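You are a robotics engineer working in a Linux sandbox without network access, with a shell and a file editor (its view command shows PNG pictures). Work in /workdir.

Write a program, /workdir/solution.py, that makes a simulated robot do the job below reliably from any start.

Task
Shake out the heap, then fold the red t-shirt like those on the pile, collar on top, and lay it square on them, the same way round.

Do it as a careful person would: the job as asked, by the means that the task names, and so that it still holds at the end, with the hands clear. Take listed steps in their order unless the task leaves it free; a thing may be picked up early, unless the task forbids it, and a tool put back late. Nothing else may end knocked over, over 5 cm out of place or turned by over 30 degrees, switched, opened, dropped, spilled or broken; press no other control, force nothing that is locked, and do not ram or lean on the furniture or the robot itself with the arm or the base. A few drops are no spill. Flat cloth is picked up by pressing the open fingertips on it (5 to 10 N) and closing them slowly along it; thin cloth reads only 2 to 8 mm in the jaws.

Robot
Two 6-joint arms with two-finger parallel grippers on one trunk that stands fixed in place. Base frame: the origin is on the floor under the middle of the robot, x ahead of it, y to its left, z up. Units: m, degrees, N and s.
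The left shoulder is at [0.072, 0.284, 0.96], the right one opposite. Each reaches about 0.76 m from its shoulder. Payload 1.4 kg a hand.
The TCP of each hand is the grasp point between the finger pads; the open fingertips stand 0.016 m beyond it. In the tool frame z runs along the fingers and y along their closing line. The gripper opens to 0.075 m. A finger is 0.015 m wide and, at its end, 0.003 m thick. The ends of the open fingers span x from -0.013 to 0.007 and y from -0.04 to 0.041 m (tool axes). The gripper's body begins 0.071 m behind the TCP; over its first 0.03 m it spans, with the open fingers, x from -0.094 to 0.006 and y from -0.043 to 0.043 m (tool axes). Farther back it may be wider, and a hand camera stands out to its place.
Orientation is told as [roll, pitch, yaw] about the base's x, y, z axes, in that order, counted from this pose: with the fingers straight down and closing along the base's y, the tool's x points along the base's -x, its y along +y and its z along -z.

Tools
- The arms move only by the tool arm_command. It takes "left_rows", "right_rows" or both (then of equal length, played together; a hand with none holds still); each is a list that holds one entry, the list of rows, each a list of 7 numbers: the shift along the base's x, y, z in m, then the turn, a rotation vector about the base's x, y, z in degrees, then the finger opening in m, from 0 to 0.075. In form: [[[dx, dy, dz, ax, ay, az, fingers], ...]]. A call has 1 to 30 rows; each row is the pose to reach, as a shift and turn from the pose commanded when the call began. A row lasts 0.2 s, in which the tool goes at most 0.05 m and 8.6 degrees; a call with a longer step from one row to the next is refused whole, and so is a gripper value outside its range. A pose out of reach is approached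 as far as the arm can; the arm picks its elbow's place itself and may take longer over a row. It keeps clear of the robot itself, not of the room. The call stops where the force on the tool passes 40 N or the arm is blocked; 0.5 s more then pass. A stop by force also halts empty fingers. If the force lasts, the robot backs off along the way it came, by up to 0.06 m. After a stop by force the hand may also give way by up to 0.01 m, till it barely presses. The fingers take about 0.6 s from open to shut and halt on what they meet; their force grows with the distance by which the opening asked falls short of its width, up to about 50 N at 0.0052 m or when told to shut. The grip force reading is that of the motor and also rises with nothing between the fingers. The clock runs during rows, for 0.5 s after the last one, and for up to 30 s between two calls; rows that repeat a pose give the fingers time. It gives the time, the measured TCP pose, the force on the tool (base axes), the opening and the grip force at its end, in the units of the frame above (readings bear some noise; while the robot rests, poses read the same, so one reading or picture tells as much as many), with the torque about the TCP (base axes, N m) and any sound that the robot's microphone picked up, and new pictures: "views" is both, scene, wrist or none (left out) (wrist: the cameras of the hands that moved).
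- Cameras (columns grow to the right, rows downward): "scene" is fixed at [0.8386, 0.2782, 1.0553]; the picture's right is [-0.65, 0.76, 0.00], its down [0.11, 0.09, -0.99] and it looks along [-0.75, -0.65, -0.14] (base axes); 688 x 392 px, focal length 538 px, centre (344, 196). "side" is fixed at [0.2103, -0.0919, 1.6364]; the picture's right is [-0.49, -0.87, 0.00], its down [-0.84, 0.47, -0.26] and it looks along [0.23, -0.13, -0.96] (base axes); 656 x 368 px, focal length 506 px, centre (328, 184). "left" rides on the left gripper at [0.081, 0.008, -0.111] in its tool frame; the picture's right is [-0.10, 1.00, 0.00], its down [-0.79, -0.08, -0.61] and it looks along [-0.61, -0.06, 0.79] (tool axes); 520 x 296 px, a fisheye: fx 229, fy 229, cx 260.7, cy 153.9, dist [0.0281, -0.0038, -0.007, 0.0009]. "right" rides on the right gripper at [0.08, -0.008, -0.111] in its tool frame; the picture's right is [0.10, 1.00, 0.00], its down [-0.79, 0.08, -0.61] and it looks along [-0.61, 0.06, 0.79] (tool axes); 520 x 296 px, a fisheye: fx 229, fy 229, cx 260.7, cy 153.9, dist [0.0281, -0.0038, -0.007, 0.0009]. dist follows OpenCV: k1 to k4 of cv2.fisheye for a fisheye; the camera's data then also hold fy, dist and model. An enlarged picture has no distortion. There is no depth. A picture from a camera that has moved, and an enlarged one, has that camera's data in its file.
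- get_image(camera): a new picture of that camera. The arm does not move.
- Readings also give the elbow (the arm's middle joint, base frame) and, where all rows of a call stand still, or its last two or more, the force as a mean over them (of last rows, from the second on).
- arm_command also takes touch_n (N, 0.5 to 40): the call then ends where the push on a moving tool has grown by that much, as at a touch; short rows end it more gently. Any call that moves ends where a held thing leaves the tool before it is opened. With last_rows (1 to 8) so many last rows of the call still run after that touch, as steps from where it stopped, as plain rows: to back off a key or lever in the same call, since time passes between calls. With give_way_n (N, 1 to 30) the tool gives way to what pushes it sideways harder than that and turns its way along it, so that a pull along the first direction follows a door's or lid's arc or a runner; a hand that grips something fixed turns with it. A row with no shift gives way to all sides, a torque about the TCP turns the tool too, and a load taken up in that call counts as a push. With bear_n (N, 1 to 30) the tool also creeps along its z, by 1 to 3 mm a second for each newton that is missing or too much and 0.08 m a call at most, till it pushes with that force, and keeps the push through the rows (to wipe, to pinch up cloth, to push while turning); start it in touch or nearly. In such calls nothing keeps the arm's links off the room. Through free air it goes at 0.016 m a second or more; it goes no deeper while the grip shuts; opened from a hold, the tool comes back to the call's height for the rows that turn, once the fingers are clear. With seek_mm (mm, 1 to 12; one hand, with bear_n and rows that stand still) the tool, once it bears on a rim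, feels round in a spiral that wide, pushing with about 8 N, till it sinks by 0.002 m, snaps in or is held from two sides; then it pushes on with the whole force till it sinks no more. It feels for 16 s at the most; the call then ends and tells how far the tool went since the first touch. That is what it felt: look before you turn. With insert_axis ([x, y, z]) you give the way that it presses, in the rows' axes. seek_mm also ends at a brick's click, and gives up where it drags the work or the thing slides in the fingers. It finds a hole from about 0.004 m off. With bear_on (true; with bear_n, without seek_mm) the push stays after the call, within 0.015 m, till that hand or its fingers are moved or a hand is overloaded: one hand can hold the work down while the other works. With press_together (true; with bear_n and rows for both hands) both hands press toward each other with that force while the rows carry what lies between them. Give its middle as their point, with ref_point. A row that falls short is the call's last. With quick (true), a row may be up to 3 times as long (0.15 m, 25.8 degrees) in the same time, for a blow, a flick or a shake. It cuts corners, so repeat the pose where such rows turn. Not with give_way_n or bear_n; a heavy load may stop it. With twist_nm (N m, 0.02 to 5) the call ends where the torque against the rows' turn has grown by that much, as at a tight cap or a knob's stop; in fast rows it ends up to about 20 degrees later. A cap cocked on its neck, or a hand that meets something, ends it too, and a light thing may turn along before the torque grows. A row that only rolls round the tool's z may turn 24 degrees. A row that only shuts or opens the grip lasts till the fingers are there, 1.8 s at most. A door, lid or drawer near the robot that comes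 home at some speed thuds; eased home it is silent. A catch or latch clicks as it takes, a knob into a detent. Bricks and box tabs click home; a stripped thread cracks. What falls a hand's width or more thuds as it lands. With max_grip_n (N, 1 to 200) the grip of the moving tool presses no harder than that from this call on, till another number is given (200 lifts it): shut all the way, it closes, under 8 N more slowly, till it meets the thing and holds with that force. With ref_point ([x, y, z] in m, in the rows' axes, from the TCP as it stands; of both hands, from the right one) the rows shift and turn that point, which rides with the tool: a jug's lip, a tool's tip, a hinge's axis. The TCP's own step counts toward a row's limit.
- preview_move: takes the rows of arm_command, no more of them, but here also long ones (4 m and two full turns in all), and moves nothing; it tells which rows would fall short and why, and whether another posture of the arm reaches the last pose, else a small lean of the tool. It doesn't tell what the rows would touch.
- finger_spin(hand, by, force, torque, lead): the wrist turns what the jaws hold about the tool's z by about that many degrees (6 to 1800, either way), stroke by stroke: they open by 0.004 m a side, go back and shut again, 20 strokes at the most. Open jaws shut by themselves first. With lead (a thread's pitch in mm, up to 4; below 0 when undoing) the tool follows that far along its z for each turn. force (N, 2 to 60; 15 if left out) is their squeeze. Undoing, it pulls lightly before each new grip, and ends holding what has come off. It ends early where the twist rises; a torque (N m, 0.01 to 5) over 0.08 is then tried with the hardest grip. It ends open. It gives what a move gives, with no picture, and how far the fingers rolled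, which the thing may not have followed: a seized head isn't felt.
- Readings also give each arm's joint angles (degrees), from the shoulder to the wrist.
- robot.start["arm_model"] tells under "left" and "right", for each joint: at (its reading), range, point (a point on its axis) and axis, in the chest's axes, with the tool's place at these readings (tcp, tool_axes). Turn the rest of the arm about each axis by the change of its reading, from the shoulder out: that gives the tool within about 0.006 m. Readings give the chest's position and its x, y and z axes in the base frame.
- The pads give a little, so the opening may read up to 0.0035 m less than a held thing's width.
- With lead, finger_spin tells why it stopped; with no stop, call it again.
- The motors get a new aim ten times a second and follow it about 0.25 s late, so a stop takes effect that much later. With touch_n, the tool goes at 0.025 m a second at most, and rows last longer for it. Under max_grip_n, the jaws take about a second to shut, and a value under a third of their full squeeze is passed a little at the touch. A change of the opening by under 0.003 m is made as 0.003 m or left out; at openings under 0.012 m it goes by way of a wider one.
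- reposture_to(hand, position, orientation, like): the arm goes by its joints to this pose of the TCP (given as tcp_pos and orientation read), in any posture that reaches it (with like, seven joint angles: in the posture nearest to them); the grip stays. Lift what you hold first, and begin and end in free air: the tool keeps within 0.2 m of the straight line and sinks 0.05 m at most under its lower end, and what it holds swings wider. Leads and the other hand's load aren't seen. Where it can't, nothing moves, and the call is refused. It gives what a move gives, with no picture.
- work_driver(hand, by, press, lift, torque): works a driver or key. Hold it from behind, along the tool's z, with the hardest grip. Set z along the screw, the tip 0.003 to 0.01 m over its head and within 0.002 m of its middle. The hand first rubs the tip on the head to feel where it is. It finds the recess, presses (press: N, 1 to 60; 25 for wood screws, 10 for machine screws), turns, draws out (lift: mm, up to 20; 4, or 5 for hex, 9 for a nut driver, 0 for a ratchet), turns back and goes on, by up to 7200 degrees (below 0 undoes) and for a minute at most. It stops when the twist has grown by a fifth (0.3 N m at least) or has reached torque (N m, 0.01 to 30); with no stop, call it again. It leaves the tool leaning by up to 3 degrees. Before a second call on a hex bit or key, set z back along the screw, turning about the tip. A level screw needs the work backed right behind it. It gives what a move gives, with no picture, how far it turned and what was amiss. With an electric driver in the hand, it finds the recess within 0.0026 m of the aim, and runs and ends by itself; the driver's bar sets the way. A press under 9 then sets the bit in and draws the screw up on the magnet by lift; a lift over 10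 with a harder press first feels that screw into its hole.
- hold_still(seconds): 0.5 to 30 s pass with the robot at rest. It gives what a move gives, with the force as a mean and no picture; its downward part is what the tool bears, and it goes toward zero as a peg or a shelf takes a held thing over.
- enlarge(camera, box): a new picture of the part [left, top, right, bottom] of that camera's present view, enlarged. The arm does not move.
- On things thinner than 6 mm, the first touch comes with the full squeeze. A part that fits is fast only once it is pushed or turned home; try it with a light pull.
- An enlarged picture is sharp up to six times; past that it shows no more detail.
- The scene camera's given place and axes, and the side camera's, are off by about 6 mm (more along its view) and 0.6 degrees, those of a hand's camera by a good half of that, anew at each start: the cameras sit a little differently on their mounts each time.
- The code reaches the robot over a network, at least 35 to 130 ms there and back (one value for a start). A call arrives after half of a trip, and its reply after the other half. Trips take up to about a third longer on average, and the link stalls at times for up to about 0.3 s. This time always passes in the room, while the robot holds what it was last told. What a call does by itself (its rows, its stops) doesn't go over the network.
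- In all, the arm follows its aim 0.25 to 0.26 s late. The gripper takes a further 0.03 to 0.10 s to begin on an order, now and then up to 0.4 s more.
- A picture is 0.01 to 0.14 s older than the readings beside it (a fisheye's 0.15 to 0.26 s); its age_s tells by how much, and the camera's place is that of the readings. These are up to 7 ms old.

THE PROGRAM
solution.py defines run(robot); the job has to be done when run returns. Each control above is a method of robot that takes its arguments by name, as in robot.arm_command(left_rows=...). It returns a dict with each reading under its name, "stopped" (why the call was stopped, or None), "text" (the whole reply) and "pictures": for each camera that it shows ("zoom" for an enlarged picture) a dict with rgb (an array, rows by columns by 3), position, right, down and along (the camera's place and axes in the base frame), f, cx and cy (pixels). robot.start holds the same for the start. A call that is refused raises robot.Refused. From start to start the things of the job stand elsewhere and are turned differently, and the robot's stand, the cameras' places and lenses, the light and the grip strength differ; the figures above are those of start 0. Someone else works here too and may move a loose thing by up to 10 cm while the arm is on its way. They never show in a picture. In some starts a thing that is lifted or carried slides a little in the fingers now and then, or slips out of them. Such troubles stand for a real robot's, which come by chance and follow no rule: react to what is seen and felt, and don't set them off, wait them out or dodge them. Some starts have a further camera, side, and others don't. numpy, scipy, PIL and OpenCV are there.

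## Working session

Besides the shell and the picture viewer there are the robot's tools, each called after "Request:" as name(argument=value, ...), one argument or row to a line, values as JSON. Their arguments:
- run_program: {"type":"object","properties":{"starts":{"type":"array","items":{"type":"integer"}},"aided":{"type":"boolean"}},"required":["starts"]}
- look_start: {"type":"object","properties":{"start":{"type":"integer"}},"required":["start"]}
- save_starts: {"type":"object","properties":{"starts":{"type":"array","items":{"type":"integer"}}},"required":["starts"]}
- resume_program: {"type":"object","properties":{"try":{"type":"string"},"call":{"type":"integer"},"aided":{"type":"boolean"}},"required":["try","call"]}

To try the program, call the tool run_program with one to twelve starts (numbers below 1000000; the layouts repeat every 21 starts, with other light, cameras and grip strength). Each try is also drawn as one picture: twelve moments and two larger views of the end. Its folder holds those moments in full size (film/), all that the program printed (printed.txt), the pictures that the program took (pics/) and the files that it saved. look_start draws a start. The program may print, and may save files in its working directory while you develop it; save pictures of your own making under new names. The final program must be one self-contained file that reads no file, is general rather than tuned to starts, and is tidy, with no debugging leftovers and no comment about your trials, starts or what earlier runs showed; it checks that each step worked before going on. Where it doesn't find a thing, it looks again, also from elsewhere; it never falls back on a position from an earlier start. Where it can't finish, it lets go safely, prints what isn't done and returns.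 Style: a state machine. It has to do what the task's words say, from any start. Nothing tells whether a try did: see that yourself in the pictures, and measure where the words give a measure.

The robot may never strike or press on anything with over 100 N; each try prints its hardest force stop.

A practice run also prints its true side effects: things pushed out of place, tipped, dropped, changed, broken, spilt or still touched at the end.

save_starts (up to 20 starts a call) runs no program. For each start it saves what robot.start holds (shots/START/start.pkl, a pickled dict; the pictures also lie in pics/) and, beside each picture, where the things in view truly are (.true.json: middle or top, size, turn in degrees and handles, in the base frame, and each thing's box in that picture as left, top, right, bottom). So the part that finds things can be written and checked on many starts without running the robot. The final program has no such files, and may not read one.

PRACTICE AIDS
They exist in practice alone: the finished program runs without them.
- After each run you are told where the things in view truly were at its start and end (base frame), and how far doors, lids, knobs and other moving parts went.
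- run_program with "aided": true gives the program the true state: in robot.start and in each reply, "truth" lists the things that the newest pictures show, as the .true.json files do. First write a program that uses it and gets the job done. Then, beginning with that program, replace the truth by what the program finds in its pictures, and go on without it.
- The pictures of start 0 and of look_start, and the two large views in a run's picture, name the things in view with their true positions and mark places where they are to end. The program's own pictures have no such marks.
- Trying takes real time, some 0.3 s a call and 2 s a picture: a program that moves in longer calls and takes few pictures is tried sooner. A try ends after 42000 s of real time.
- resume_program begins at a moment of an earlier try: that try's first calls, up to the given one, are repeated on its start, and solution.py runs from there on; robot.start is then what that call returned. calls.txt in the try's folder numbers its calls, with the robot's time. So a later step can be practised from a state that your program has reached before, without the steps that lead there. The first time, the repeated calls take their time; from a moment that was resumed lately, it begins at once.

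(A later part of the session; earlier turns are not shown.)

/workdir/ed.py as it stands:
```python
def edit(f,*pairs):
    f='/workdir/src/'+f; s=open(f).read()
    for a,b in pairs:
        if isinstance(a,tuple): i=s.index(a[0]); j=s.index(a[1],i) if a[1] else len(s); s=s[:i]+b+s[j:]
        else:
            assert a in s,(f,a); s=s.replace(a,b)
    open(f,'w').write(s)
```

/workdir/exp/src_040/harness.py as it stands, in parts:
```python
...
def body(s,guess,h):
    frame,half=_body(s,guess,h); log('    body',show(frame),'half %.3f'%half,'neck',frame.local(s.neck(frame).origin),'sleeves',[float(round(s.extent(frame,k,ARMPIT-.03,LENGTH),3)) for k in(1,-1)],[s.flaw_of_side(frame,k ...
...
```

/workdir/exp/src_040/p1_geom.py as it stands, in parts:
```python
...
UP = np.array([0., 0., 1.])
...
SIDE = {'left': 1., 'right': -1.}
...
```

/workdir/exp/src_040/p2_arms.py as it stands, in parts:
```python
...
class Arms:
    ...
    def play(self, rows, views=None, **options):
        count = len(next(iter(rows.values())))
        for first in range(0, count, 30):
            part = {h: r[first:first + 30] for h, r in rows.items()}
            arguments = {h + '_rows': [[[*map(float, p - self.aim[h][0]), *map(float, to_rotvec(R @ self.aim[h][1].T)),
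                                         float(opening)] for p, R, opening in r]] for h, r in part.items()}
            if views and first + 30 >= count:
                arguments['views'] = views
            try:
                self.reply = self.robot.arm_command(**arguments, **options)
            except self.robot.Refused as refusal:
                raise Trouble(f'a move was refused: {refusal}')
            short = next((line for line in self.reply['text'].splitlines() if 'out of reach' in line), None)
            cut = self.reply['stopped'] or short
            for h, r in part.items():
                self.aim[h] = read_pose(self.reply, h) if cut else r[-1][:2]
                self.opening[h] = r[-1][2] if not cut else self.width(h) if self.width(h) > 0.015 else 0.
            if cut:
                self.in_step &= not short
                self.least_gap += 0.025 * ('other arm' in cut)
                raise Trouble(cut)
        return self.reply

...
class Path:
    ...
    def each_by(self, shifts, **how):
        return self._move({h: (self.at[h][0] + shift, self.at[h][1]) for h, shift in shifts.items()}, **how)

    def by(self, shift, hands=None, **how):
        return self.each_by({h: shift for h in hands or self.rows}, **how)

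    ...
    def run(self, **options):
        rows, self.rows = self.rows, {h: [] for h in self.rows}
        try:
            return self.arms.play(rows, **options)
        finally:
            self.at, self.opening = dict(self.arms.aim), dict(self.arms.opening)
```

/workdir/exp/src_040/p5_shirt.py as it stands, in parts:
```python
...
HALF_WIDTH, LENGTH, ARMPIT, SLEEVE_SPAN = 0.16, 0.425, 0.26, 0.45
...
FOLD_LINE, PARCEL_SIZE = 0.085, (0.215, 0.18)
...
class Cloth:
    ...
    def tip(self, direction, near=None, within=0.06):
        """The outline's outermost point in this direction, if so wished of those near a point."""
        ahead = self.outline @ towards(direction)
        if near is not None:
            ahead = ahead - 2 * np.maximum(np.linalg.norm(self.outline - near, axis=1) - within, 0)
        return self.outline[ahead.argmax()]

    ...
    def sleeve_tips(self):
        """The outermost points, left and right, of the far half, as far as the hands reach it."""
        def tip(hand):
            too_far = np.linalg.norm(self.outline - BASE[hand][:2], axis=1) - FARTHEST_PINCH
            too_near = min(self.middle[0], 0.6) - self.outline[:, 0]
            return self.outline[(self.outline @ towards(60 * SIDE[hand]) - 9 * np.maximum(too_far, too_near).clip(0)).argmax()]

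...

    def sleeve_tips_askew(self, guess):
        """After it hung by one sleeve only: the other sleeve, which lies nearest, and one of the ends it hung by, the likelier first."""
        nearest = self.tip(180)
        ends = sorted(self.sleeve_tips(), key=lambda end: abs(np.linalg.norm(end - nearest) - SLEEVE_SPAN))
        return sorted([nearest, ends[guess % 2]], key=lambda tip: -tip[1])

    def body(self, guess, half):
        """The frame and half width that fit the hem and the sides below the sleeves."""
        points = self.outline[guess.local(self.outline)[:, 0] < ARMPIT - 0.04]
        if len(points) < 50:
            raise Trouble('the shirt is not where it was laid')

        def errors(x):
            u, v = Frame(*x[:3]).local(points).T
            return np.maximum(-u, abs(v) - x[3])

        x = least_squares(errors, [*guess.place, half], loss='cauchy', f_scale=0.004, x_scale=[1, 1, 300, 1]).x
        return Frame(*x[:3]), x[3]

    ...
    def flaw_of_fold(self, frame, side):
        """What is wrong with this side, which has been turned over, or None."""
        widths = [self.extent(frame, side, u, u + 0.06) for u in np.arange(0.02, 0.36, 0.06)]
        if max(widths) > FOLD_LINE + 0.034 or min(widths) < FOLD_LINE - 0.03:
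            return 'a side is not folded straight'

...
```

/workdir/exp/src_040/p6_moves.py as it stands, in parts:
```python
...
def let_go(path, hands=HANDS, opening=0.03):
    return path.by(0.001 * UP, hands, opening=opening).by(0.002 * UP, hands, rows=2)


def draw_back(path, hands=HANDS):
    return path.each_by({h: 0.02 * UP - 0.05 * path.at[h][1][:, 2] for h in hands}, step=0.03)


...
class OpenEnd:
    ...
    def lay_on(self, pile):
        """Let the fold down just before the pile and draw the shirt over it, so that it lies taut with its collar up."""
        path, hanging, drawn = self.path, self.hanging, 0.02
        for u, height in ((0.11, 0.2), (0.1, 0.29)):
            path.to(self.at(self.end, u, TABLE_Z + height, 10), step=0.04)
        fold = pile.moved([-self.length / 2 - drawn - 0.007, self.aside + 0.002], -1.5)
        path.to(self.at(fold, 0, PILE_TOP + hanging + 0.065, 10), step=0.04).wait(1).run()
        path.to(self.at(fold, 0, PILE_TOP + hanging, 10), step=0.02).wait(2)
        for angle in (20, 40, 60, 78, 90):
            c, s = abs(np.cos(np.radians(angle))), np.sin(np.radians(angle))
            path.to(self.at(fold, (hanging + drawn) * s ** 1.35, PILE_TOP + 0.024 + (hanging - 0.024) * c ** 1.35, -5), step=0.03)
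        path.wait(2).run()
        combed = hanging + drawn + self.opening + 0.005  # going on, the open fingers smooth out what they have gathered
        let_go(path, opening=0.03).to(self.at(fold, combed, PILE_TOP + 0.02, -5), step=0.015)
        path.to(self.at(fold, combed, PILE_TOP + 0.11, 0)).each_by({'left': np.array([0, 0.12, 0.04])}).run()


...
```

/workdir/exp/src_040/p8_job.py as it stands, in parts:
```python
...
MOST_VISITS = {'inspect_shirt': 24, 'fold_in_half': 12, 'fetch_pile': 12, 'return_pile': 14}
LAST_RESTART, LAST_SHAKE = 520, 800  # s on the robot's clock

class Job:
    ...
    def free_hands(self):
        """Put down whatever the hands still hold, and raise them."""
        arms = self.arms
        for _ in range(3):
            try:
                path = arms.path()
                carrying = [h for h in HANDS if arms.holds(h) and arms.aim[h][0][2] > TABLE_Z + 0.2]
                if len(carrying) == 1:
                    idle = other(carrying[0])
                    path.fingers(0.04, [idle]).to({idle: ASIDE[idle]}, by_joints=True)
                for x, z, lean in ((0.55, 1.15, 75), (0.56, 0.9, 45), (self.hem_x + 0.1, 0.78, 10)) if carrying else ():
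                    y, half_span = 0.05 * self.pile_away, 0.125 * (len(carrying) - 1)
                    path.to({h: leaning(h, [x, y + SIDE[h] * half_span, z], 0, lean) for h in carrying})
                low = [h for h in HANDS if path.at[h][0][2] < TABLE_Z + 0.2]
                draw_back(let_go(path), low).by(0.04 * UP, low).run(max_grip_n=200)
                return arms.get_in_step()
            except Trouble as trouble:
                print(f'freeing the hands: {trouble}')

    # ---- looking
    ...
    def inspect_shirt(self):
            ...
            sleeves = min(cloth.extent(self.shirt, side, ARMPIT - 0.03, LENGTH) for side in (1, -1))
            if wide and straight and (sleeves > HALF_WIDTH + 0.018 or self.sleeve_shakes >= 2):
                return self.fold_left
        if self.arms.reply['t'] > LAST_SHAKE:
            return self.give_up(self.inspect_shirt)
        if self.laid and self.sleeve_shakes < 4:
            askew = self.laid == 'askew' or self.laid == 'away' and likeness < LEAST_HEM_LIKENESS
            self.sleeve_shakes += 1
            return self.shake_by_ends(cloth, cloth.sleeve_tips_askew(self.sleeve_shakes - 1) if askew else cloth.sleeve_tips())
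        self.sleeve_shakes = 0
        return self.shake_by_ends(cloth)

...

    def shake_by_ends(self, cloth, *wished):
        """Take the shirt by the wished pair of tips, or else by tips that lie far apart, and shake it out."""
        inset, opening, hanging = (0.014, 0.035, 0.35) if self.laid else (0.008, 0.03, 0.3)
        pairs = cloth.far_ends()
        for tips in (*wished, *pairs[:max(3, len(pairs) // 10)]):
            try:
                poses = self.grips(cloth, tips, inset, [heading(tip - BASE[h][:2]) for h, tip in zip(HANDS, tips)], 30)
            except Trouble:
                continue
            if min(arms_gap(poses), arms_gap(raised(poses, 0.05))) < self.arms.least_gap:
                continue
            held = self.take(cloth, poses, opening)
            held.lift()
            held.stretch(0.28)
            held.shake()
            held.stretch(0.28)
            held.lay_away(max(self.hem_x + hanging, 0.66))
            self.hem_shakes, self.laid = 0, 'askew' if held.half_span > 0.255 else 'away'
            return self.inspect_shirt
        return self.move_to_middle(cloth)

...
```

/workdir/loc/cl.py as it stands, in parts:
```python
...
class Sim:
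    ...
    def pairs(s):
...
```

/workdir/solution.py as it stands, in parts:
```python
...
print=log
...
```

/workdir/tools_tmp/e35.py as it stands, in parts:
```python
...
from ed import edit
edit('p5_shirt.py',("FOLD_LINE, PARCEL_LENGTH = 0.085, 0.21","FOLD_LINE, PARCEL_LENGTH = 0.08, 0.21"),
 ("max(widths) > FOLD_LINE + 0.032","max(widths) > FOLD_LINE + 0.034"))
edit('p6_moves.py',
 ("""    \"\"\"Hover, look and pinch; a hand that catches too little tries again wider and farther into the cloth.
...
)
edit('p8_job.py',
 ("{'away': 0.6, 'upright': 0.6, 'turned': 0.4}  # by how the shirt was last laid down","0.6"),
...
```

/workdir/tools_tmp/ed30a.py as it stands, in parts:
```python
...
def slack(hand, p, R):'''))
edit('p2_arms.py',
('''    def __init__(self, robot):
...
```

View /workdir/view/a.jpg

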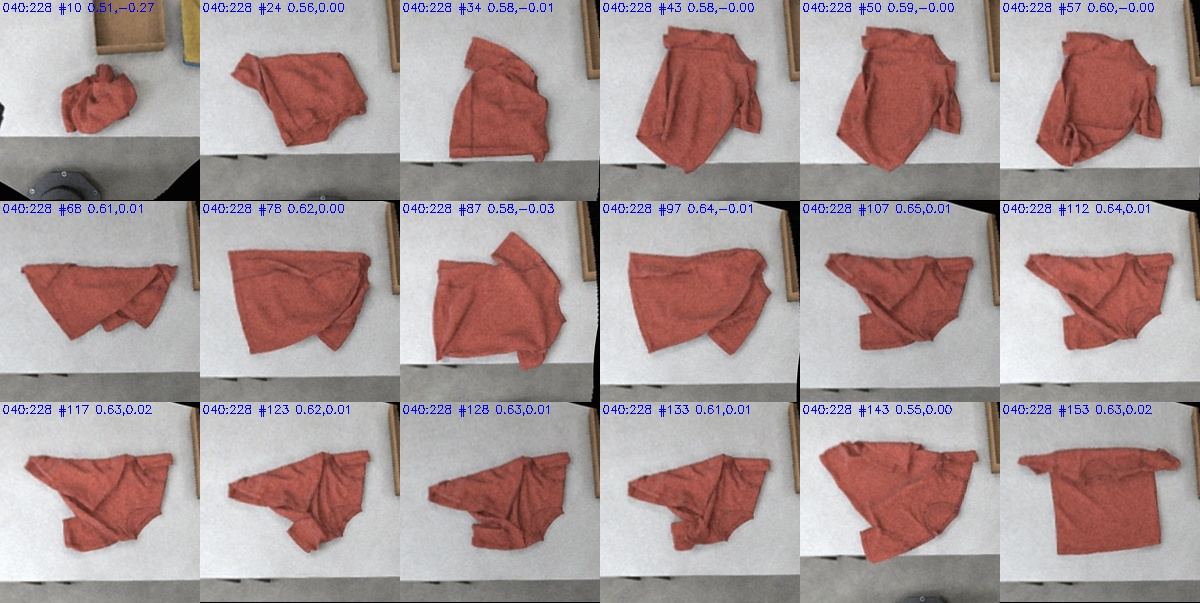

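```bash
cd /workdir; grep -l "take_off" runs/03[5-9]*/log.txt runs/040*/log.txt | tr '\n' ' '; cat ed.py; python3 - <<'EOF'
from ed import edit
edit('p5_shirt.py',
 (('    def sleeve_tips_askew(self, guess):','    def body(self'),
  '''    def sleeve_tips_askew(self, guess):
        """After it hung by one sleeve only: the other sleeve, which lies nearest, paired with each of the ends it hung by.

        The likelier pair comes first on every other guess.
        """
        nearest = self.tip(180)
        ends = sorted(self.sleeve_tips(), key=lambda end: abs(np.linalg.norm(end - nearest) - SLEEVE_SPAN), reverse=bool(guess % 2))
        return [sorted([nearest, end], key=lambda tip: -tip[1]) for end in ends]

'''),
 ('min(widths) < FOLD_LINE - 0.03:','min(widths) < FOLD_LINE - 0.019:'))
edit('p8_job.py',
 ("return self.shake_by_ends(cloth, cloth.sleeve_tips_askew(self.sleeve_shakes - 1) if askew else cloth.sleeve_tips())",
  "return self.shake_by_ends(cloth, cloth.sleeve_tips_askew(self.sleeve_shakes - 1) if askew else [cloth.sleeve_tips()])"),
 ('''    def shake_by_ends(self, cloth, *wished):
        """Take the shirt by the wished pair of tips, or else by tips that lie far apart, and shake it out."""''',
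  '''    def shake_by_ends(self, cloth, wished=()):
        """Take the shirt by one of the wished pairs of tips, or else by tips that lie far apart, and shake it out."""'''),
 ('''        for tips in (*wished, *pairs[:max(3, len(pairs) // 10)]):''',
  '''        last_resort = [cloth.sleeve_tips()] if abs(cloth.middle[1]) < 0.08 and cloth.middle[0] > self.hem_x + 0.15 else []
        for tips in (*wished, *pairs[:max(3, len(pairs) // 10)], *last_resort):'''),
 ('''        arms = self.arms
        for _ in range(3):
            try:
                path = arms.path()''','''        arms, apart = self.arms, 0.
        for _ in range(3):
            try:
                path = arms.path()'''),
 ('''                draw_back(let_go(path), low).by(0.04 * UP, low).run(max_grip_n=200)''',
  '''                let_go(path).each_by({h: np.array([0, SIDE[h] * apart, 0]) for h in low})
                draw_back(path, low).by(0.04 * UP, low).run(max_grip_n=200)'''),
 ('''                print(f'freeing the hands: {trouble}')''','''                print(f'freeing the hands: {trouble}')
                apart = 0.05 * ('other arm' in str(trouble))'''),
 ('LAST_RESTART, LAST_SHAKE = 520, 800','LAST_RESTART, LAST_SHAKE = 750, 1050'))
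edit('p2_arms.py',("self.least_gap += 0.025 * ('other arm' in cut)","self.least_gap = min(self.least_gap + 0.02 * ('other arm' in cut), 0.035)"))
edit('p6_moves.py',("drawn - 0.007, self.aside + 0.002], -1.5)","drawn - 0.005, self.aside + 0.005], -2.5)"))
EOF
python3 build.py; cat src/dev.py | head -50; grep -n "shake_by_ends\|askew" src/harness.py src/dev.py /tmp/k1.py smoke.py
```

```text
runs/036_start170/log.txt runs/036_start176/log.txt runs/039_start231/log.txt runs/039_start237/log.txt runs/039_start248/log.txt def edit(f,*pairs):
    f='/workdir/src/'+f; s=open(f).read()
    for a,b in pairs:
        if isinstance(a,tuple): i=s.index(a[0]); j=s.index(a[1],i) if a[1] else len(s); s=s[:i]+b+s[j:]
        else:
            assert a in s,(f,a); s=s.replace(a,b)
    open(f,'w').write(s)
import sys,time,pickle,re,os
sys.path.insert(0,'/workdir/src')
import numpy as np, cv2
np.set_printoptions(precision=3,suppress=True,linewidth=200)
def log(*a):
    with open('log.txt','a') as f: f.write(' '.join(map(str,a))+'\n')
def start_no(): return int(re.search(r'start(\d+)',os.getcwd()).group(1))
class Rec:
    """Dev wrapper: logs and keeps every reply."""
    def __init__(s,robot):
        s._r=robot; s.start=robot.start; s.Refused=robot.Refused; s.n=0; s.T={}; s.job=None; s.peeking=False; s.dump('start',{},robot.start)
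    def dump(s,name,kw,r):
        for t in r.get('truth',[]): s.T[t['name']]=t
        with open('rec.pkl','ab') as f: pickle.dump((s.n,name,kw,r),f)
    def __getattr__(s,name):
        def call(**kw):
            if name=='arm_command' and s.peeking: kw['views']='both'
            t=time.time(); r=getattr(s._r,name)(**kw); s.n+=1; s.dump(name,kw,r)
            if name=='arm_command':
                extra=[l for l in r['text'].split('\n') if l and not l.startswith(('t:','left_','right_','chest','left joint','right joint'))]
                o=f"#{s.n} t{r['t']:.1f} {time.time()-t:.0f}s"
                for h in('left','right'):
                    if h+'_rows' in kw: o+=f" | {h[0]} {np.array(r[h+'_tcp_pos'])} F{np.array(r[h+'_force']).round().astype(int)} w{r[h+'_gripper_width']*1000:.1f} g{r[h+'_grip_force']:.0f}"
                log(o,r['stopped'] or '',*extra)
                for t in r.get('truth',[]):
                    if not kw.get('views'): break
                    if t['name'].startswith('red'): log('     truth red',t.get('centre'),t.get('own_corners'),t.get('neck'),t.get('lies_open'),t.get('top_z'))
                    else: log('     truth',t['name'][:13],t.get('centre'),t.get('yaw'),t.get('tilt'))
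            return r
        return call
def load(run):
    o=[]
    with open(f'/workdir/runs/{run}/rec.pkl','rb') as f:
        while True:
            try: o.append(pickle.load(f))
            except EOFError: return o
def picture(top): return (np.clip(top.rgb[::-1,::-1,::-1],0,1.4)*180).astype(np.uint8).copy()
def px(top,p): return (np.array(top.rgb.shape[1::-1])-1-((np.asarray(p)[...,:2]-top.origin)/top.cell)[...,::-1]).round().astype(np.int32)
def sheet(ims,cols,out='/workdir/view/a.jpg'):
    H=max(i.shape[0] for i in ims); W=max(i.shape[1] for i in ims); ims=[np.pad(i,((0,H-i.shape[0]),(0,W-i.shape[1]),(0,0))) for i in ims]
    while len(ims)%cols: ims.append(np.zeros_like(ims[0]))
    cv2.imwrite(out,np.vstack([np.hstack(ims[i:i+cols]) for i in range(0,len(ims),cols)]))
src/harness.py:38:for n in 'shake_by_ends shake_by_hem move_to_middle turn_over draw_nearer'.split(): spy_method(n)
/tmp/k1.py:39:    test(' heap',lambda:J.shake_by_ends(C,T((e+.06,-.19),(e+.135,-.35))))
/tmp/k1.py:40:    J.laid='turned'; span(.2); test(' sleeves',lambda:J.shake_by_ends(C,T((min(hx+.33,.66),.22),(min(hx+.33,.66),-.22))))
/tmp/k1.py:41:    J.laid='askew'; span(.27); test(' diag',lambda:J.shake_by_ends(C,T((hx+.3,.22),(hx+.03,-.15))))
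```

```bash
cd /workdir; for s in 231 237 248; do grep "^==" runs/039_start$s/log.txt | awk '/check_stack/{f=1} f{printf "%s(%s) ",$2,$6}'; echo; tail -2 runs/039_start$s/printed.txt | cut -c1-150; done; sed -i 's/J.shake_by_ends(C,T(\(.*\)))))$/J.shake_by_ends(C,[T(\1))]))/' /tmp/k1.py; sed -n 36,44p /tmp/k1.py; cat smoke.py
```

```text
check_stack(408) take_off(412) take_off(432) return_pile(436) return_pile(449) return_pile(465) return_pile(481) inspect_shirt(486) inspect_shirt(526) inspect_shirt(556) 
check_stack(382) take_off(386) take_off(406) return_pile(410) return_pile(422) return_pile(438) return_pile(454) inspect_shirt(458) inspect_shirt(497) inspect_shirt(528) 
check_stack(398) take_off(401) take_off(420) return_pile(425) return_pile(437) return_pile(454) return_pile(470) inspect_shirt(475) inspect_shirt(496) inspect_shirt(528) 
    for C.v in(.17,.215): test(' page',lambda:J.turn_over(C))
    test(' draw',lambda:J.take_hem(C,T((.385,.15),(.385,-.15))).draw_to(hx))
    span(.22); J.laid=None
    test(' heap',lambda:J.shake_by_ends(C,[T((e+.06,-.19),(e+.135,-.35))]))
    J.laid='turned'; span(.2); test(' sleeves',lambda:J.shake_by_ends(C,[T((min(hx+.33,.66),.22),(min(hx+.33,.66),-.22))]))
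    J.laid='askew'; span(.27); test(' diag',lambda:J.shake_by_ends(C,[T((hx+.3,.22),(hx+.03,-.15))]))
    for C.v in(.17,.215):
      for h in HANDS: test(' fold '+h,lambda:Side(A,C,Frame(hx,Y0,A0),h).fold())
    test(' half',lambda:fold_hem_to_collar(A,C,S,e))
"""smoke.py RUN : runs each state of a recorded run once on the kinematic fake with the recorded pictures"""
import sys,os; sys.path.insert(0,'/workdir'); os.makedirs('/tmp/fake_start1',exist_ok=True); os.chdir('/tmp/fake_start1')
from fake import *
from tops import eyes_for
R=sys.argv[1]; L=load(R); txt=open(f'/workdir/runs/{R}/log.txt').read().split('\n')
f=Fake(R+':0'); job=Job(f); E,_,_=eyes_for(R); E.robot=f; job.eyes=E; job.arms.joint_errors=E.joint_errors
_off=Cloth.offset; aims={}; n=0
for l in txt:
    if l.startswith('#'): n=int(l[1:].split()[0])
    m=re.match(r'\s+offset (\w+)',l)
    if m: aims.setdefault(m[1],[]).append(n)
def offset(s,reply,hand,point):
    k=next((k for k in aims[hand] if cur[0]<k<=cur[1]),None)
    if k is None: return np.zeros(2)
    try: return _off(s,L[k][3],hand,point)
    except Trouble as t: print('     offset:',t); return np.zeros(2)
Cloth.offset=offset
def stretch(s,most): s.half_span=min(most,.22)
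Spread.stretch=stretch
states=[(l.split()[1],int(l.split()[3])) for l in txt if l.startswith('==')]
for (st,n),(nxt,m) in zip(states[1:],states[2:]+[('',len(L))]):
    cur=n,m; views=[k for k in range(n+1,min(m+1,len(L))) if L[k][1]=='arm_command' and 'right' in L[k][3].get('pictures',{}) and L[k][3]['right_tcp_pos'][2]>1.2]
    zooms=[L[k][3] for k in range(n+1,min(m+1,len(L))) if L[k][1]=='enlarge']
    def look(point): return E.survey(L[views.pop(0) if len(views)>1 else views[0]][3],'right')
    job.look=look
    if zooms: f.enlarge=lambda **k:zooms.pop(0) if len(zooms)>1 else zooms[0]
    else: E.enlarged=lambda v,p:v
    if zooms and 'enlarged' in E.__dict__: del E.enlarged
    job.arms.path().to({'left':ASIDE['left'],'right':viewpoint(MIDDLE)},by_joints=True,opening=0.).run(); f.bad=[]; f.close=[]; job.visits[st]+=1
    try: r=getattr(job,st)(); r=r and r.__name__
    except Trouble as t: r='Trouble '+str(t)
    print(st,n,'->',r,'' if r==nxt else f'(was {nxt})',f.bad[:1] or '',f.close[:2] or '')
```

```bash
cd /workdir; nproc; (for s in 228 252 270 262; do (timeout 500 python3 smoke.py 040_start$s > /tmp/sm_$s.txt 2>&1 &) ; done; timeout 400 python3 /tmp/k1.py heap sleeves diag lay 2>&1 | cut -c1-160 | tail -30); sleep 45; for s in 228 252 270 262; do echo $s; grep -c . /tmp/sm_$s.txt; grep "was\|Trouble\|Error\|\[" /tmp/sm_$s.txt | cut -c1-200; done
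```

```text
2
 lay180 t 25  bad 0 [] []
 lay188 t 25  bad 0 [] []
hem_x 0.295
 heap t 0 AttributeError("'C' object has no attribute 'middle'") bad 0 [] []
 sleeves t 0 AttributeError("'C' object has no attribute 'middle'") bad 0 [] []
 diag t 0 AttributeError("'C' object has no attribute 'middle'") bad 0 [] []
 lay172 t 25  bad 0 [] []
 lay180 t 25  bad 0 [] []
 lay188 t 25  bad 0 [] []
hem_x 0.315
 heap t 0 AttributeError("'C' object has no attribute 'middle'") bad 0 [] []
 sleeves t 0 AttributeError("'C' object has no attribute 'middle'") bad 0 [] []
 diag t 0 AttributeError("'C' object has no attribute 'middle'") bad 0 [] []
 lay172 t 25  bad 0 [] []
 lay180 t 25  bad 0 [] []
 lay188 t 25  bad 0 [] []
hem_x 0.365
 heap t 0 AttributeError("'C' object has no attribute 'middle'") bad 0 [] []
 sleeves t 0 AttributeError("'C' object has no attribute 'middle'") bad 0 [] []
 diag t 0 AttributeError("'C' object has no attribute 'middle'") bad 0 [] []
 lay172 t 25  bad 0 [] []
 lay180 t 25  bad 0 [] []
 lay188 t 25  bad 0 [] []
hem_x 0.39
 heap t 0 AttributeError("'C' object has no attribute 'middle'") bad 0 [] []
 sleeves t 0 AttributeError("'C' object has no attribute 'middle'") bad 0 [] []
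 diag t 0 AttributeError("'C' object has no attribute 'middle'") bad 0 [] []
 lay172 t 25  bad 0 [] []
 lay180 t 25  bad 0 [] []
 lay188 t 25  bad 0 [] []
228
0
252
0
270
0
262
0
```

```bash
cd /workdir; cat src/p1_geom.py | head -170; cat src/p3_cam.py
```

```text
"""Shake out a red t-shirt, fold it like those on the pile and lay it on them."""
from collections import Counter

import cv2
import numpy as np
from scipy.ndimage import map_coordinates
from scipy.optimize import least_squares
from scipy.spatial.transform import Rotation

HANDS = ('left', 'right')
TABLE_Z, TABLE_THICKNESS = 0.74, 0.03
UP = np.array([0., 0., 1.])


class Trouble(Exception):
    """A step did not work; the message says how."""


# ---------------------------------------------------------------- geometry

def rx(a):
    c, s = np.cos(np.radians(a)), np.sin(np.radians(a))
    return np.array([[1, 0, 0], [0, c, -s], [0, s, c]])


def ry(a):
    c, s = np.cos(np.radians(a)), np.sin(np.radians(a))
    return np.array([[c, 0, s], [0, 1, 0], [-s, 0, c]])


def rz(a):
    c, s = np.cos(np.radians(a)), np.sin(np.radians(a))
    return np.array([[c, -s, 0], [s, c, 0], [0, 0, 1]])


def to_rotvec(R):
    return Rotation.from_matrix(R).as_rotvec(degrees=True)


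def from_rotvec(v):
    return Rotation.from_rotvec(v, degrees=True).as_matrix()


def heading(v):
    return np.degrees(np.arctan2(v[..., 1], v[..., 0]))


def wrap(a, period=360):
    return (a + period / 2) % period - period / 2


def unit(v):
    return v / np.linalg.norm(v, axis=-1, keepdims=True)


def turned(vectors, angles):
    c, s = np.cos(np.radians(angles)), np.sin(np.radians(angles))
    return np.stack([c * vectors[..., 0] - s * vectors[..., 1], s * vectors[..., 0] + c * vectors[..., 1]], -1)


def towards(angle):
    return turned(np.array([1., 0.]), angle)


def at_height(xy, z):
    xy = np.asarray(xy, float)[..., :2]
    return np.concatenate([xy, np.full(xy.shape[:-1] + (1,), z)], -1)


class Frame:
    """A place and heading on the table: u runs along the heading, v to its left."""

    def __init__(self, x, y, angle):
        self.origin, self.angle = np.array([x, y], float), float(angle)
        self.axes, self.place = rz(angle)[:2, :2], np.array([x, y, angle], float)

    def world(self, uv):
        return self.origin + np.asarray(uv, float) @ self.axes.T

    def local(self, xy):
        return (np.asarray(xy, float)[..., :2] - self.origin) @ self.axes

    def moved(self, uv, turn=0.):
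        return Frame(*self.world(uv), self.angle + turn)

    def seen_from(self, frame):
        """The shift and turn that move the other frame onto this one."""
        return frame.local(self.origin), wrap(self.angle - frame.angle)


# -------------------------------------------------------------- kinematics

DOWN = np.diag([-1., 1., -1.])
SIDE = {'left': 1., 'right': -1.}
BASE = {'left': np.array([0.06, 0.3, 0.96]), 'right': np.array([0.06, -0.3, 0.96])}
UPPER_ARM, FOREARM, FOREARM_RISE, WRIST_LINK = 0.264, 0.245, 0.06, 0.074
WRIST_TO_TCP = np.array([0.044, 0., 0.1663])
TCP_TO_CAMERA = np.array([0.081, 0., -0.111])
TRUNK_FRONT, TRUNK_TOP, TRUNK_HALF_WIDTH = 0.165, 0.93, 0.47
FINGERTIP = 0.016
JOINT_LOW = np.array([-148., -88., 30., -88., 2., -118.])  # a straighter elbow misreads forces
JOINT_HIGH = np.array([173., 118., 175., 88., 178., 118.])


def tool(yaw=0., lean=0., roll=0.):
    """Fingers down, leaned towards the heading `yaw`, closing across it unless rolled."""
    return rz(yaw) @ ry(-lean) @ rz(roll) @ DOWN


def forward(hand, q):
    s = -SIDE[hand]
    R = rz(s * q[0])
    p = BASE[hand] + R @ [0.02, 0, 0]
    R = R @ ry(q[1])
    p = p + R @ [0, 0, UPPER_ARM]
    R = R @ ry(q[2] - 90)
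    p = p + R @ [FOREARM, 0, FOREARM_RISE]
    R = R @ ry(q[3] - 90)
    p = p + R @ [0, 0, -WRIST_LINK]
    R = R @ rx(-s * (q[4] - 90)) @ rz(-s * q[5]) @ DOWN
    return p + R @ WRIST_TO_TCP, R


def inverse(hand, p, R):
    s = -SIDE[hand]
    w = p - R @ WRIST_TO_TCP - BASE[hand]
    azimuth = heading(w)
    M = rz(-azimuth) @ R @ DOWN
    pitch = np.arctan2(M[0, 2], M[2, 2])
    swing = np.degrees(np.arcsin(np.clip(-M[1, 2], -1, 1)))
    roll = np.degrees(np.arctan2(M[1, 0], M[1, 1]))
    x = np.hypot(w[0], w[1]) - 0.02 + WRIST_LINK * np.sin(pitch)
    z = w[2] + WRIST_LINK * np.cos(pitch)
    fore = np.hypot(FOREARM, FOREARM_RISE)
    c = (x * x + z * z - UPPER_ARM ** 2 - fore ** 2) / (2 * UPPER_ARM * fore)
    if abs(c) > 1:
        return None
    bend = np.arccos(c)
    q2 = np.degrees(np.arctan2(x, z) - np.arctan2(fore * np.sin(bend), UPPER_ARM + fore * c))
    q3 = np.degrees(bend + np.arctan2(FOREARM_RISE, FOREARM))
    return np.array([s * azimuth, q2, q3, np.degrees(pitch) - q2 - q3 + 180, 90 - s * swing, -s * roll])


def misplacement(hand, joints, errors):
    """How the hand is truly turned (a rotation vector) and shifted if its joints are off their readings by these errors."""
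    (p, R), (true_p, true_R) = forward(hand, joints), forward(hand, joints + errors)
    return to_rotvec(true_R @ R.T), true_p - p


def slack(hand, p, R):
    """Degrees left to the nearest joint limit; negative when the pose is out of reach."""
    q = inverse(hand, np.asarray(p, float), R)
    return -99. if q is None else min((q - JOINT_LOW).min(), (JOINT_HIGH - q).min())


def within_reach(hand, p, R, most=0.06):
    """The pose itself or, if it lies just beyond the arm's reach, the nearest one towards the shoulder."""
    inward = unit(BASE[hand] - p + R @ WRIST_TO_TCP)
    for distance in np.arange(0, most, 0.002):
        if inverse(hand, p + (distance - 0.003) * inward, R) is not None and slack(hand, p + distance * inward, R) > 0.5:
            return p + distance * inward, R
    return p, R


def trunk_gap(p, R):
    """How far the hand's camera and wrist stay in front of the trunk."""
    return min((p + R @ TCP_TO_CAMERA)[0] - 0.02, (p - R @ WRIST_TO_TCP)[0] - 0.037) - TRUNK_FRONT


def arms_gap(poses):


# ----------------------------------------------------------------- cameras

# Typical patterns of the joints' errors (degrees): they turn a hand much and shift it little.
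ERROR_PATTERNS = np.vstack([[[-0.46, 1.43, -1.5, 2.4, 0.1, 0], [0.4, 0.1, 0, 0, 1.2, 0], [0, 0, 0, 0, 0, 2.3]], 0.4 * np.eye(6)])


class View:
    """A picture with its camera, which may be turned about the fingertips and shifted to correct it."""

    def __init__(self, picture, hand, reply):
        self.picture, self.rgb, self.hand, self.reply = picture, picture['rgb'], hand, reply
        self.pivot, self.joints = read_pose(reply, hand)[0], np.delete(reply[hand + '_joint angles'], 2)
        self.clear = clear_of_hand(picture, reply[hand + '_gripper_width'])
        self.correct(np.zeros(3))

    def correct(self, turn, shift=0.):
        c, R = self.picture, from_rotvec(turn)
        self.turn, self.shift = turn, shift
        self.position = self.pivot + R @ (c['position'] - self.pivot) + shift
        self.axes = R @ np.array([c['right'], c['down'], c['along']]).T
        return self

    def _distort(self, angle):
        k, a = self.picture['dist'], angle * angle
        return 1 + a * (k[0] + a * (k[1] + a * (k[2] + a * k[3])))

    def project(self, points):
        c = self.picture
        x, y, z = np.moveaxis((np.asarray(points, float) - self.position) @ self.axes, -1, 0)
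        if 'dist' in c:
            r = np.hypot(x, y) + 1e-12
            angle = np.arctan2(r, z)
            scale = angle * self._distort(np.minimum(angle, 1.4)) / r
        else:
            scale = 1 / np.maximum(z, 1e-6)
        return np.stack([c['cx'] + c['f'] * scale * x, c['cy'] + c.get('fy', c['f']) * scale * y], -1)

    def rays(self, pixels):
        c = self.picture
        x = (pixels[..., 0] - c['cx']) / c['f']
        y = (pixels[..., 1] - c['cy']) / c.get('fy', c['f'])
        z = np.ones_like(x)
        if 'dist' in c:
            angle = r = np.hypot(x, y) + 1e-12
            for _ in range(6):
                angle = r / self._distort(angle)
            z = r / np.tan(angle)
        return unit(np.stack([x, y, z], -1)) @ self.axes.T

    def on_plane(self, pixels, z):
        d = self.rays(np.asarray(pixels, float))
        return self.position + d * ((z - self.position[2]) / d[..., 2])[..., None]


def sample(image, pixels, order=1):
    return map_coordinates(image, pixels.reshape(-1, 2).T[::-1], order=order).reshape(pixels.shape[:-1])


def clear_of_hand(picture, opening):
    """Mask of the pixels that neither the gripper nor the lens's rim covers."""
    mask = np.zeros(picture['rgb'].shape[:2], np.uint8)
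    if 'dist' not in picture:
        return mask + 1
    cv2.circle(mask, (260, 154), 250, 1, -1)
    mask[:2] = mask[-2:] = 0
    for s in (-1, 1):
        finger = np.array([(-14, 108), (14, 108), (100, 215), (100, 296), (-14, 296)], float)
        finger[:, 0] = 260 + s * (finger[:, 0] + 760 * opening)
        cv2.fillPoly(mask, [finger.astype(np.int32)], 0)
    mask[212:, 130:395] = 0
    return mask


def table_colour(view):
    """The table top's colour as this camera shows it."""
    pixels = view.project(at_height(np.mgrid[0.42:0.8:0.02, -0.9:0.28:0.02].reshape(2, -1).T, TABLE_Z))
    pixels = pixels[sample(view.clear, pixels, 0) > 0].astype(int)
    colours = view.rgb[pixels[:, 1], pixels[:, 0]].astype(float)
    return np.median(colours[colours[:, 2] >= np.median(colours[:, 2])], 0) if len(colours) > 30 else None


class TableEdges:
    """The table's near edge (0) and left edge (1) as one hand-camera view shows them."""

    INWARD = np.array([[1., 0, 0], [0, -1, 0]])

    def __init__(self, view, white):
        self.view = view
        rgb = cv2.GaussianBlur(view.rgb.astype(np.float32), (0, 0), 0.9) / white
        light = rgb.mean(2)
        likeness = light - 1.5 * (rgb.max(2) - rgb.min(2))
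        self.likeness = np.minimum(likeness / np.percentile(likeness[view.clear > 0], 85), 1.2)
        self.on_table = np.clip((self.likeness - 0.5) / 0.15, 0, 1) * view.clear
        self.rays = [np.zeros((0, 3))] * 2

    def _line(self, edge, offset, span, slope, count):
        """Pixels along an edge and the pixel directions that lead onto the table."""
        along = np.linspace(*span, count)
        across = np.asarray(offset)[..., None] + np.asarray(slope)[..., None] * (along - np.mean(span))
        along = np.broadcast_to(along, across.shape)
        points = at_height(np.stack([along, across] if edge else [across, along], -1), TABLE_Z)
        pixels = self.view.project(points)
        normal = unit(np.gradient(pixels, axis=-2))[..., ::-1] * [1, -1]
        inward = self.view.project(points + 0.003 * self.INWARD[edge]) - pixels
        return pixels, normal * np.sign((normal * inward).sum(-1, keepdims=True))

    def search(self, edge, limits, span, most_slope):
        """Find the edge among the lines within these limits; returns its offset, or None."""
        offset, slope = np.meshgrid(np.arange(*limits, 0.003), np.arange(-most_slope, most_slope, 0.008))
        pixels, inward = self._line(edge, offset, span, slope, 50)
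        inner, outer = pixels + 2.5 * inward, pixels - 2.5 * inward
        step = np.clip(sample(self.likeness, inner) - sample(self.likeness, outer), 0, 0.25)
        weight = sample(self.on_table, inner) * sample(self.on_table, pixels + 10 * inward)
        strength = (step * weight * sample(self.view.clear, outer, 0)).mean(-1)
        best = np.unravel_index(strength.argmax(), strength.shape)
        if strength[best] > 0.035:
            self._trace(edge, *self._line(edge, offset[best], span, slope[best], 100))
            return offset[best]

    def _trace(self, edge, pixels, inward):
        """Keep the rays through the steepest steps close to a line."""
        s = np.arange(-4.5, 4.51, 0.5)
        across = pixels[:, None] + s[:, None] * inward[:, None]
        profile = sample(self.likeness, across)
        step = profile[:, 4:] - profile[:, :-4]
        rows, best = np.arange(len(step)), step.argmax(1).clip(1, step.shape[1] - 2)
        a, b, c = (step[rows, best + i] for i in (-1, 0, 1))
        found = pixels + (s[2:-2][best] + 0.25 * (a - c) / np.minimum(a - 2 * b + c, -1e-6))[:, None] * inward
        good = (b > 0.06) & (b >= a) & (b >= c) & (sample(self.view.clear, across, 0).min(1) > 0)
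        self.rays[edge] = self.view.rays(found[good & (sample(self.on_table, across[:, -1]) > 0.5)]) @ self.view.axes

    def misfit(self, corner):
        """How far, in pixels, the traced edges lie off those through the table's corner.

        From in front of the table, the lower edge of its top may have been traced instead of the upper one.
        """
        def off(edge, z):
            normal = unit(np.cross(at_height(corner, z) - self.view.position, np.cross(self.INWARD[edge], UP)))
            return self.rays[edge] @ self.view.axes.T @ normal * self.view.picture['f']

        upper, lower = off(0, TABLE_Z), off(0, TABLE_Z - TABLE_THICKNESS * (self.view.position[0] < corner[0]))
        return np.r_[np.where(abs(upper) < abs(lower), upper, lower), off(1, TABLE_Z)]


def robust_fit(misfits, priors, start):
    """Least squares that lets go of outliers among the misfits (pixels)."""
    x = np.array(start, float)
    for scale in (4., 0.7):
        def errors(y):
            m = misfits(y)
            return np.r_[0.5 * np.sign(m) * np.sqrt(np.log1p((m / scale) ** 2)), priors(y)]
        x = least_squares(errors, x, max_nfev=30).x
    misfits(x)
    return x


class Eyes:
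    """Takes hand-camera pictures and corrects their cameras by the table's edges."""

    def __init__(self, robot):
        self.robot = robot
        self.joint_errors = {h: np.zeros(6) for h in HANDS}
        self.weights = np.zeros(2 * len(ERROR_PATTERNS))
        self.white, self.corner, self.seen = {}, None, []

    def view(self, reply, hand):
        view = View(reply['pictures'][hand], hand, reply)
        return view.correct(*misplacement(hand, view.joints, self.joint_errors[hand]))

    def calibrate(self, reply):
        """Add this reply's pictures to those that fix the table's near left corner and the joints' errors."""
        for hand in HANDS:
            if hand in reply['pictures']:
                view = self.view(reply, hand)
                white = self.white.get(hand, table_colour(view))
                if white is not None:
                    self.white[hand] = white
                    self.seen.append(TableEdges(view, white))
                    self._find_edges(self.seen[-1], 0.05)
        if self.corner is None:
            return False

        first_own = 2 + len(self.weights)

        def misfits(x):
            self.weights = x[2:first_own]
            self.joint_errors.update(zip(HANDS, self.weights.reshape(2, -1) @ ERROR_PATTERNS))
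            for edges, own in zip(self.seen, x[first_own:].reshape(-1, 6)):
                view = edges.view
                turn, shift = misplacement(view.hand, view.joints, self.joint_errors[view.hand])
                view.correct(turn + 0.5 * own[:3], shift + 0.0025 * own[3:])
            return np.concatenate([edges.misfit(self.corner + x[:2] / 1000) for edges in self.seen])

        x = robust_fit(misfits, lambda x: x[2:], np.r_[0, 0, self.weights, np.zeros(6 * len(self.seen))])
        self.corner = self.corner + x[:2] / 1000
        return True

    def _find_edges(self, edges, doubt):
        y = edges.view.position[1]
        half = 1.6 * (edges.view.position[2] - TABLE_Z)
        span = max(y - half, -0.95), min(y + half, 0.28)
        if self.corner is None:
            near = edges.search(0, (0.12, 0.55), span, 0.16)
            left = near and edges.search(1, (0.15, 0.6), (near + 0.04, near + 0.45), 0.16)
            self.corner = np.array([near, left]) if left else None
        else:
            near, left = self.corner
            doubt_left = doubt * (1 + 2 * abs(left - y))
            edges.search(0, (near - doubt, near + doubt), span, 3 * doubt)
            edges.search(1, (left - doubt_left, left + doubt_left), (near + 0.02, near + min(half, 0.55)), 3 * doubt)

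    def survey(self, reply, hand):
        """A view from afar, set right by the table's edges in it."""
        view = self.view(reply, hand)
        edges, turn, shift = TableEdges(view, self.white[hand]), view.turn, view.shift
        self._find_edges(edges, 0.03)

        def misfits(x):
            view.correct(turn + x[:3], shift + x[3:] / 1000)
            return edges.misfit(self.corner)

        robust_fit(misfits, lambda x: x / [0.8, 0.8, 0.8, 3, 3, 3], np.zeros(6))
        return view

    def enlarged(self, view, points):
        """A sharper picture of these points from the camera that took the view."""
        pixels = view.project(points)
        size = view.rgb.shape[1::-1]
        low = np.clip(pixels.min(0), 0, np.subtract(size, 24))
        high = np.clip(pixels.max(0), low + 24, size)
        picture = self.robot.enlarge(camera=view.hand, box=[int(v) for v in (*low, *high)])['pictures']['zoom']
        return View(picture, view.hand, view.reply).correct(view.turn, view.shift)

    def top(self, view, z, box=None, cell=0.002):
        near, left = self.corner
        return TopView(view, self.white[view.hand], z, box or (near - 0.08, near + 0.78, left - 1.38, left + 0.04), cell)


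class TopView:
    """A picture redrawn as a map of the plane at height z: rows run along x, columns along y."""

    def __init__(self, view, white, z, box, cell):
        self.view, self.z, self.cell, self.origin = view, z, cell, np.array([box[0], box[2]])
        self.points = np.moveaxis(np.mgrid[box[0]:box[1]:cell, box[2]:box[3]:cell], 0, -1)
        pixels = view.project(at_height(self.points, z)).astype(np.float32)
        self.rgb = (cv2.remap(view.rgb, pixels, None, cv2.INTER_CUBIC) + 3.) / (white + 3)
        self.clear = cv2.remap(view.clear, pixels, None, cv2.INTER_NEAREST) > 0
        r, g, b = np.moveaxis(np.log(cv2.GaussianBlur(self.rgb, (0, 0), 1.)), -1, 0)
        self.hue, self.chroma = np.degrees(np.arctan2(g - b, r - g)), np.hypot(g - b, r - g)

    def coloured(self, hues, chroma):
        mask = (self.hue > hues[0]) & (self.hue < hues[1]) & (self.chroma > chroma) & (self.rgb.max(2) > 0.15)
        return cv2.morphologyEx((mask & self.clear).astype(np.uint8), cv2.MORPH_OPEN, np.ones((3, 3), np.uint8))

    def outline(self, mask):
        """The outline of the largest patch, as points on the table, and its area."""
        contours = cv2.findContours(mask, cv2.RETR_EXTERNAL, cv2.CHAIN_APPROX_NONE)[0]
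        if not contours:
            return np.zeros((0, 2)), 0.
        contour = max(contours, key=cv2.contourArea)
        return self.origin + contour[:, 0, ::-1] * self.cell, cv2.contourArea(contour) * self.cell ** 2

    def in_sight(self, points):
        """Which of the points lie well within what the camera sees."""
        return self.value(cv2.erode(self.clear.astype(np.uint8), np.ones((5, 5))), points, 0) > 0

    def value(self, image, points, order=1):
        return sample(image, ((points - self.origin) / self.cell)[..., ::-1], order)
```

```bash
cd /workdir; grep -n "class C" -A8 /tmp/k1.py | head -14; sleep 60; for s in 228 252 270 262; do echo $s; grep -c . /tmp/sm_$s.txt; grep "was\|Trouble\|Error\|\[" /tmp/sm_$s.txt | cut -c1-200; done; pgrep -fa smoke
```

```text
5:class C:
6-    offset=lambda *a:np.zeros(2)
7-    sleeve_hold=lambda s,F,side:np.array([min(.32,.69-F.origin[0]),s.v]); v=.21
8-    hem_corner=lambda *a:np.array([0,.16])
9-    far_ends=lambda s:[]
10-    inward=lambda s,t:np.array([1.,0])*0
11-    open_end=lambda s,P:P.moved([P.half[0],0.005],180)
12-    shoulder_left_behind=lambda *a:MISS
13-    span=lambda *a:(0,.064)
228
54
inspect_shirt 42 -> inspect_shirt   ['call 33 arm 0.014@17 body 0.171@17r', 'call 34 arm 0.011@0 body 0.166@6r']
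fold_in_half 179 -> inspect_shirt (was turn_round)  
check_stack 213 -> take_off (was return_pile)  
return_pile 215 -> Trouble the pile is not to be seen (was return_pile)  
return_pile 219 -> Trouble the pile is not to be seen (was return_pile)  
return_pile 223 -> Trouble the pile is not to be seen (was return_pile)  
return_pile 228 -> Trouble the pile is not to be seen (was return_pile)  
return_pile 232 -> Trouble the pile is not to be seen (was return_pile)  
return_pile 236 -> Trouble the pile is not to be seen (was return_pile)  
return_pile 240 -> Trouble the pile is not to be seen (was return_pile)  
    pile = self.find('pile', find_stack if self.stacked else find_pile, self.pile.origin)[0].turned_to(self.pile.angle)
    def look(point): return E.survey(L[views.pop(0) if len(views)>1 else views[0]][3],'right')
IndexError: list index out of range
252
24
inspect_shirt 6 -> inspect_shirt   ['call 7 arm 0.036@24 body 0.072@24l', 'call 8 arm 0.030@0 body 0.065@1l']
finish 127 -> None (was )  
270
30
finish 151 -> None (was )  
262
29
inspect_shirt 10 -> inspect_shirt   ['call 11 arm 0.054@24 body 0.114@24l']
finish 126 -> None (was )  
```

```bash
cd /workdir; sed -i 's/^    far_ends=lambda s:\[\]/    far_ends=lambda s:[]; middle=np.array([.5,.3])/' /tmp/k1.py; timeout 300 python3 /tmp/k1.py heap sleeves diag 2>&1 | cut -c1-160 | tail -20; python3 build.py; cp src/prog.py solution.py; rm -rf exp/src_041; mkdir exp/src_041; cp src/p?_*.py src/prog.py exp/src_041/; python3 -m pyflakes solution.py 2>&1 | head; wc solution.py; awk 'length>140' solution.py | wc -l; grep -n "open(\|import \|pickle\|time\.\|os\." solution.py; grep -n "#" solution.py | grep -v -- "# ---" | cut -c1-170; df -h /workdir | tail -1
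```

```text
hem_x 0.295
 heap t 28  bad 0 [] []
 sleeves t 26  bad 0 [] []
 diag t 25  bad 0 [] []
hem_x 0.295
 heap t 28  bad 0 [] []
 sleeves t 26  bad 0 [] []
 diag t 25  bad 0 [] []
hem_x 0.315
 heap t 28  bad 0 [] []
 sleeves t 26  bad 0 [] []
 diag t 25  bad 0 [] []
hem_x 0.365
 heap t 28  bad 0 [] []
 sleeves t 26  bad 0 [] []
 diag t 26  bad 0 [] []
hem_x 0.39
 heap t 28  bad 0 [] []
 sleeves t 26  bad 0 [] []
 diag t 26  bad 0 [] []
python3.13: No module named pyflakes
 1893 11471 94743 solution.py
0
2:from collections import Counter
4:import cv2
5:import numpy as np
6:from scipy.ndimage import map_coordinates
7:from scipy.optimize import least_squares
8:from scipy.spatial.transform import Rotation
101:JOINT_LOW = np.array([-148., -88., 30., -88., 2., -118.])  # a straighter elbow misreads forces
336:# Typical patterns of the joints' errors (degrees): they turn a hand much and shift it little.
719:#
720:# The shirt's frame lies in the middle of its hem and heads for its collar.
726:LEAST_HALF_SPAN = 0.064  # of two hands side by side
1011:        path.by(-0.005 * UP, hands)  # thick cloth has given way before the fingers were shut
1109:        if excess < 0.04:  # the second fold evens the first one out, and a sleeve that lies doubled unrolls on the way
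1236:    INWARD = (40, 20)  # the right hand stands upright enough to clear the pile
1241:        self.opening = np.interp(self.length, [0.212, 0.219], [0.06, 0.075])  # the longer it is, the farther back its hem ends
1276:        combed = hanging + drawn + self.opening + 0.005  # going on, the open fingers smooth out what they have gathered
1288:#
1289:# The pile lies where only the right hand reaches, and only two hands can lay the shirt neatly. So the pile is
1290:# towed in by a fingertip on its top and, once the shirt lies on it, pushed back by two fingertips at its side.
1291:# Either way it runs on an arc whose curvature grows with the distance between its middle and the line of force.
1292:# Places are rows of (x, y, angle).
1296:SIDE_SLIP = 1.15  # how far pushing fingertips slip along the pile for each metre that it goes sideways
1495:LAST_RESTART, LAST_SHAKE = 750, 1050  # s on the robot's clock
/dev/vda        252G  9.7G   72G  12% /
```

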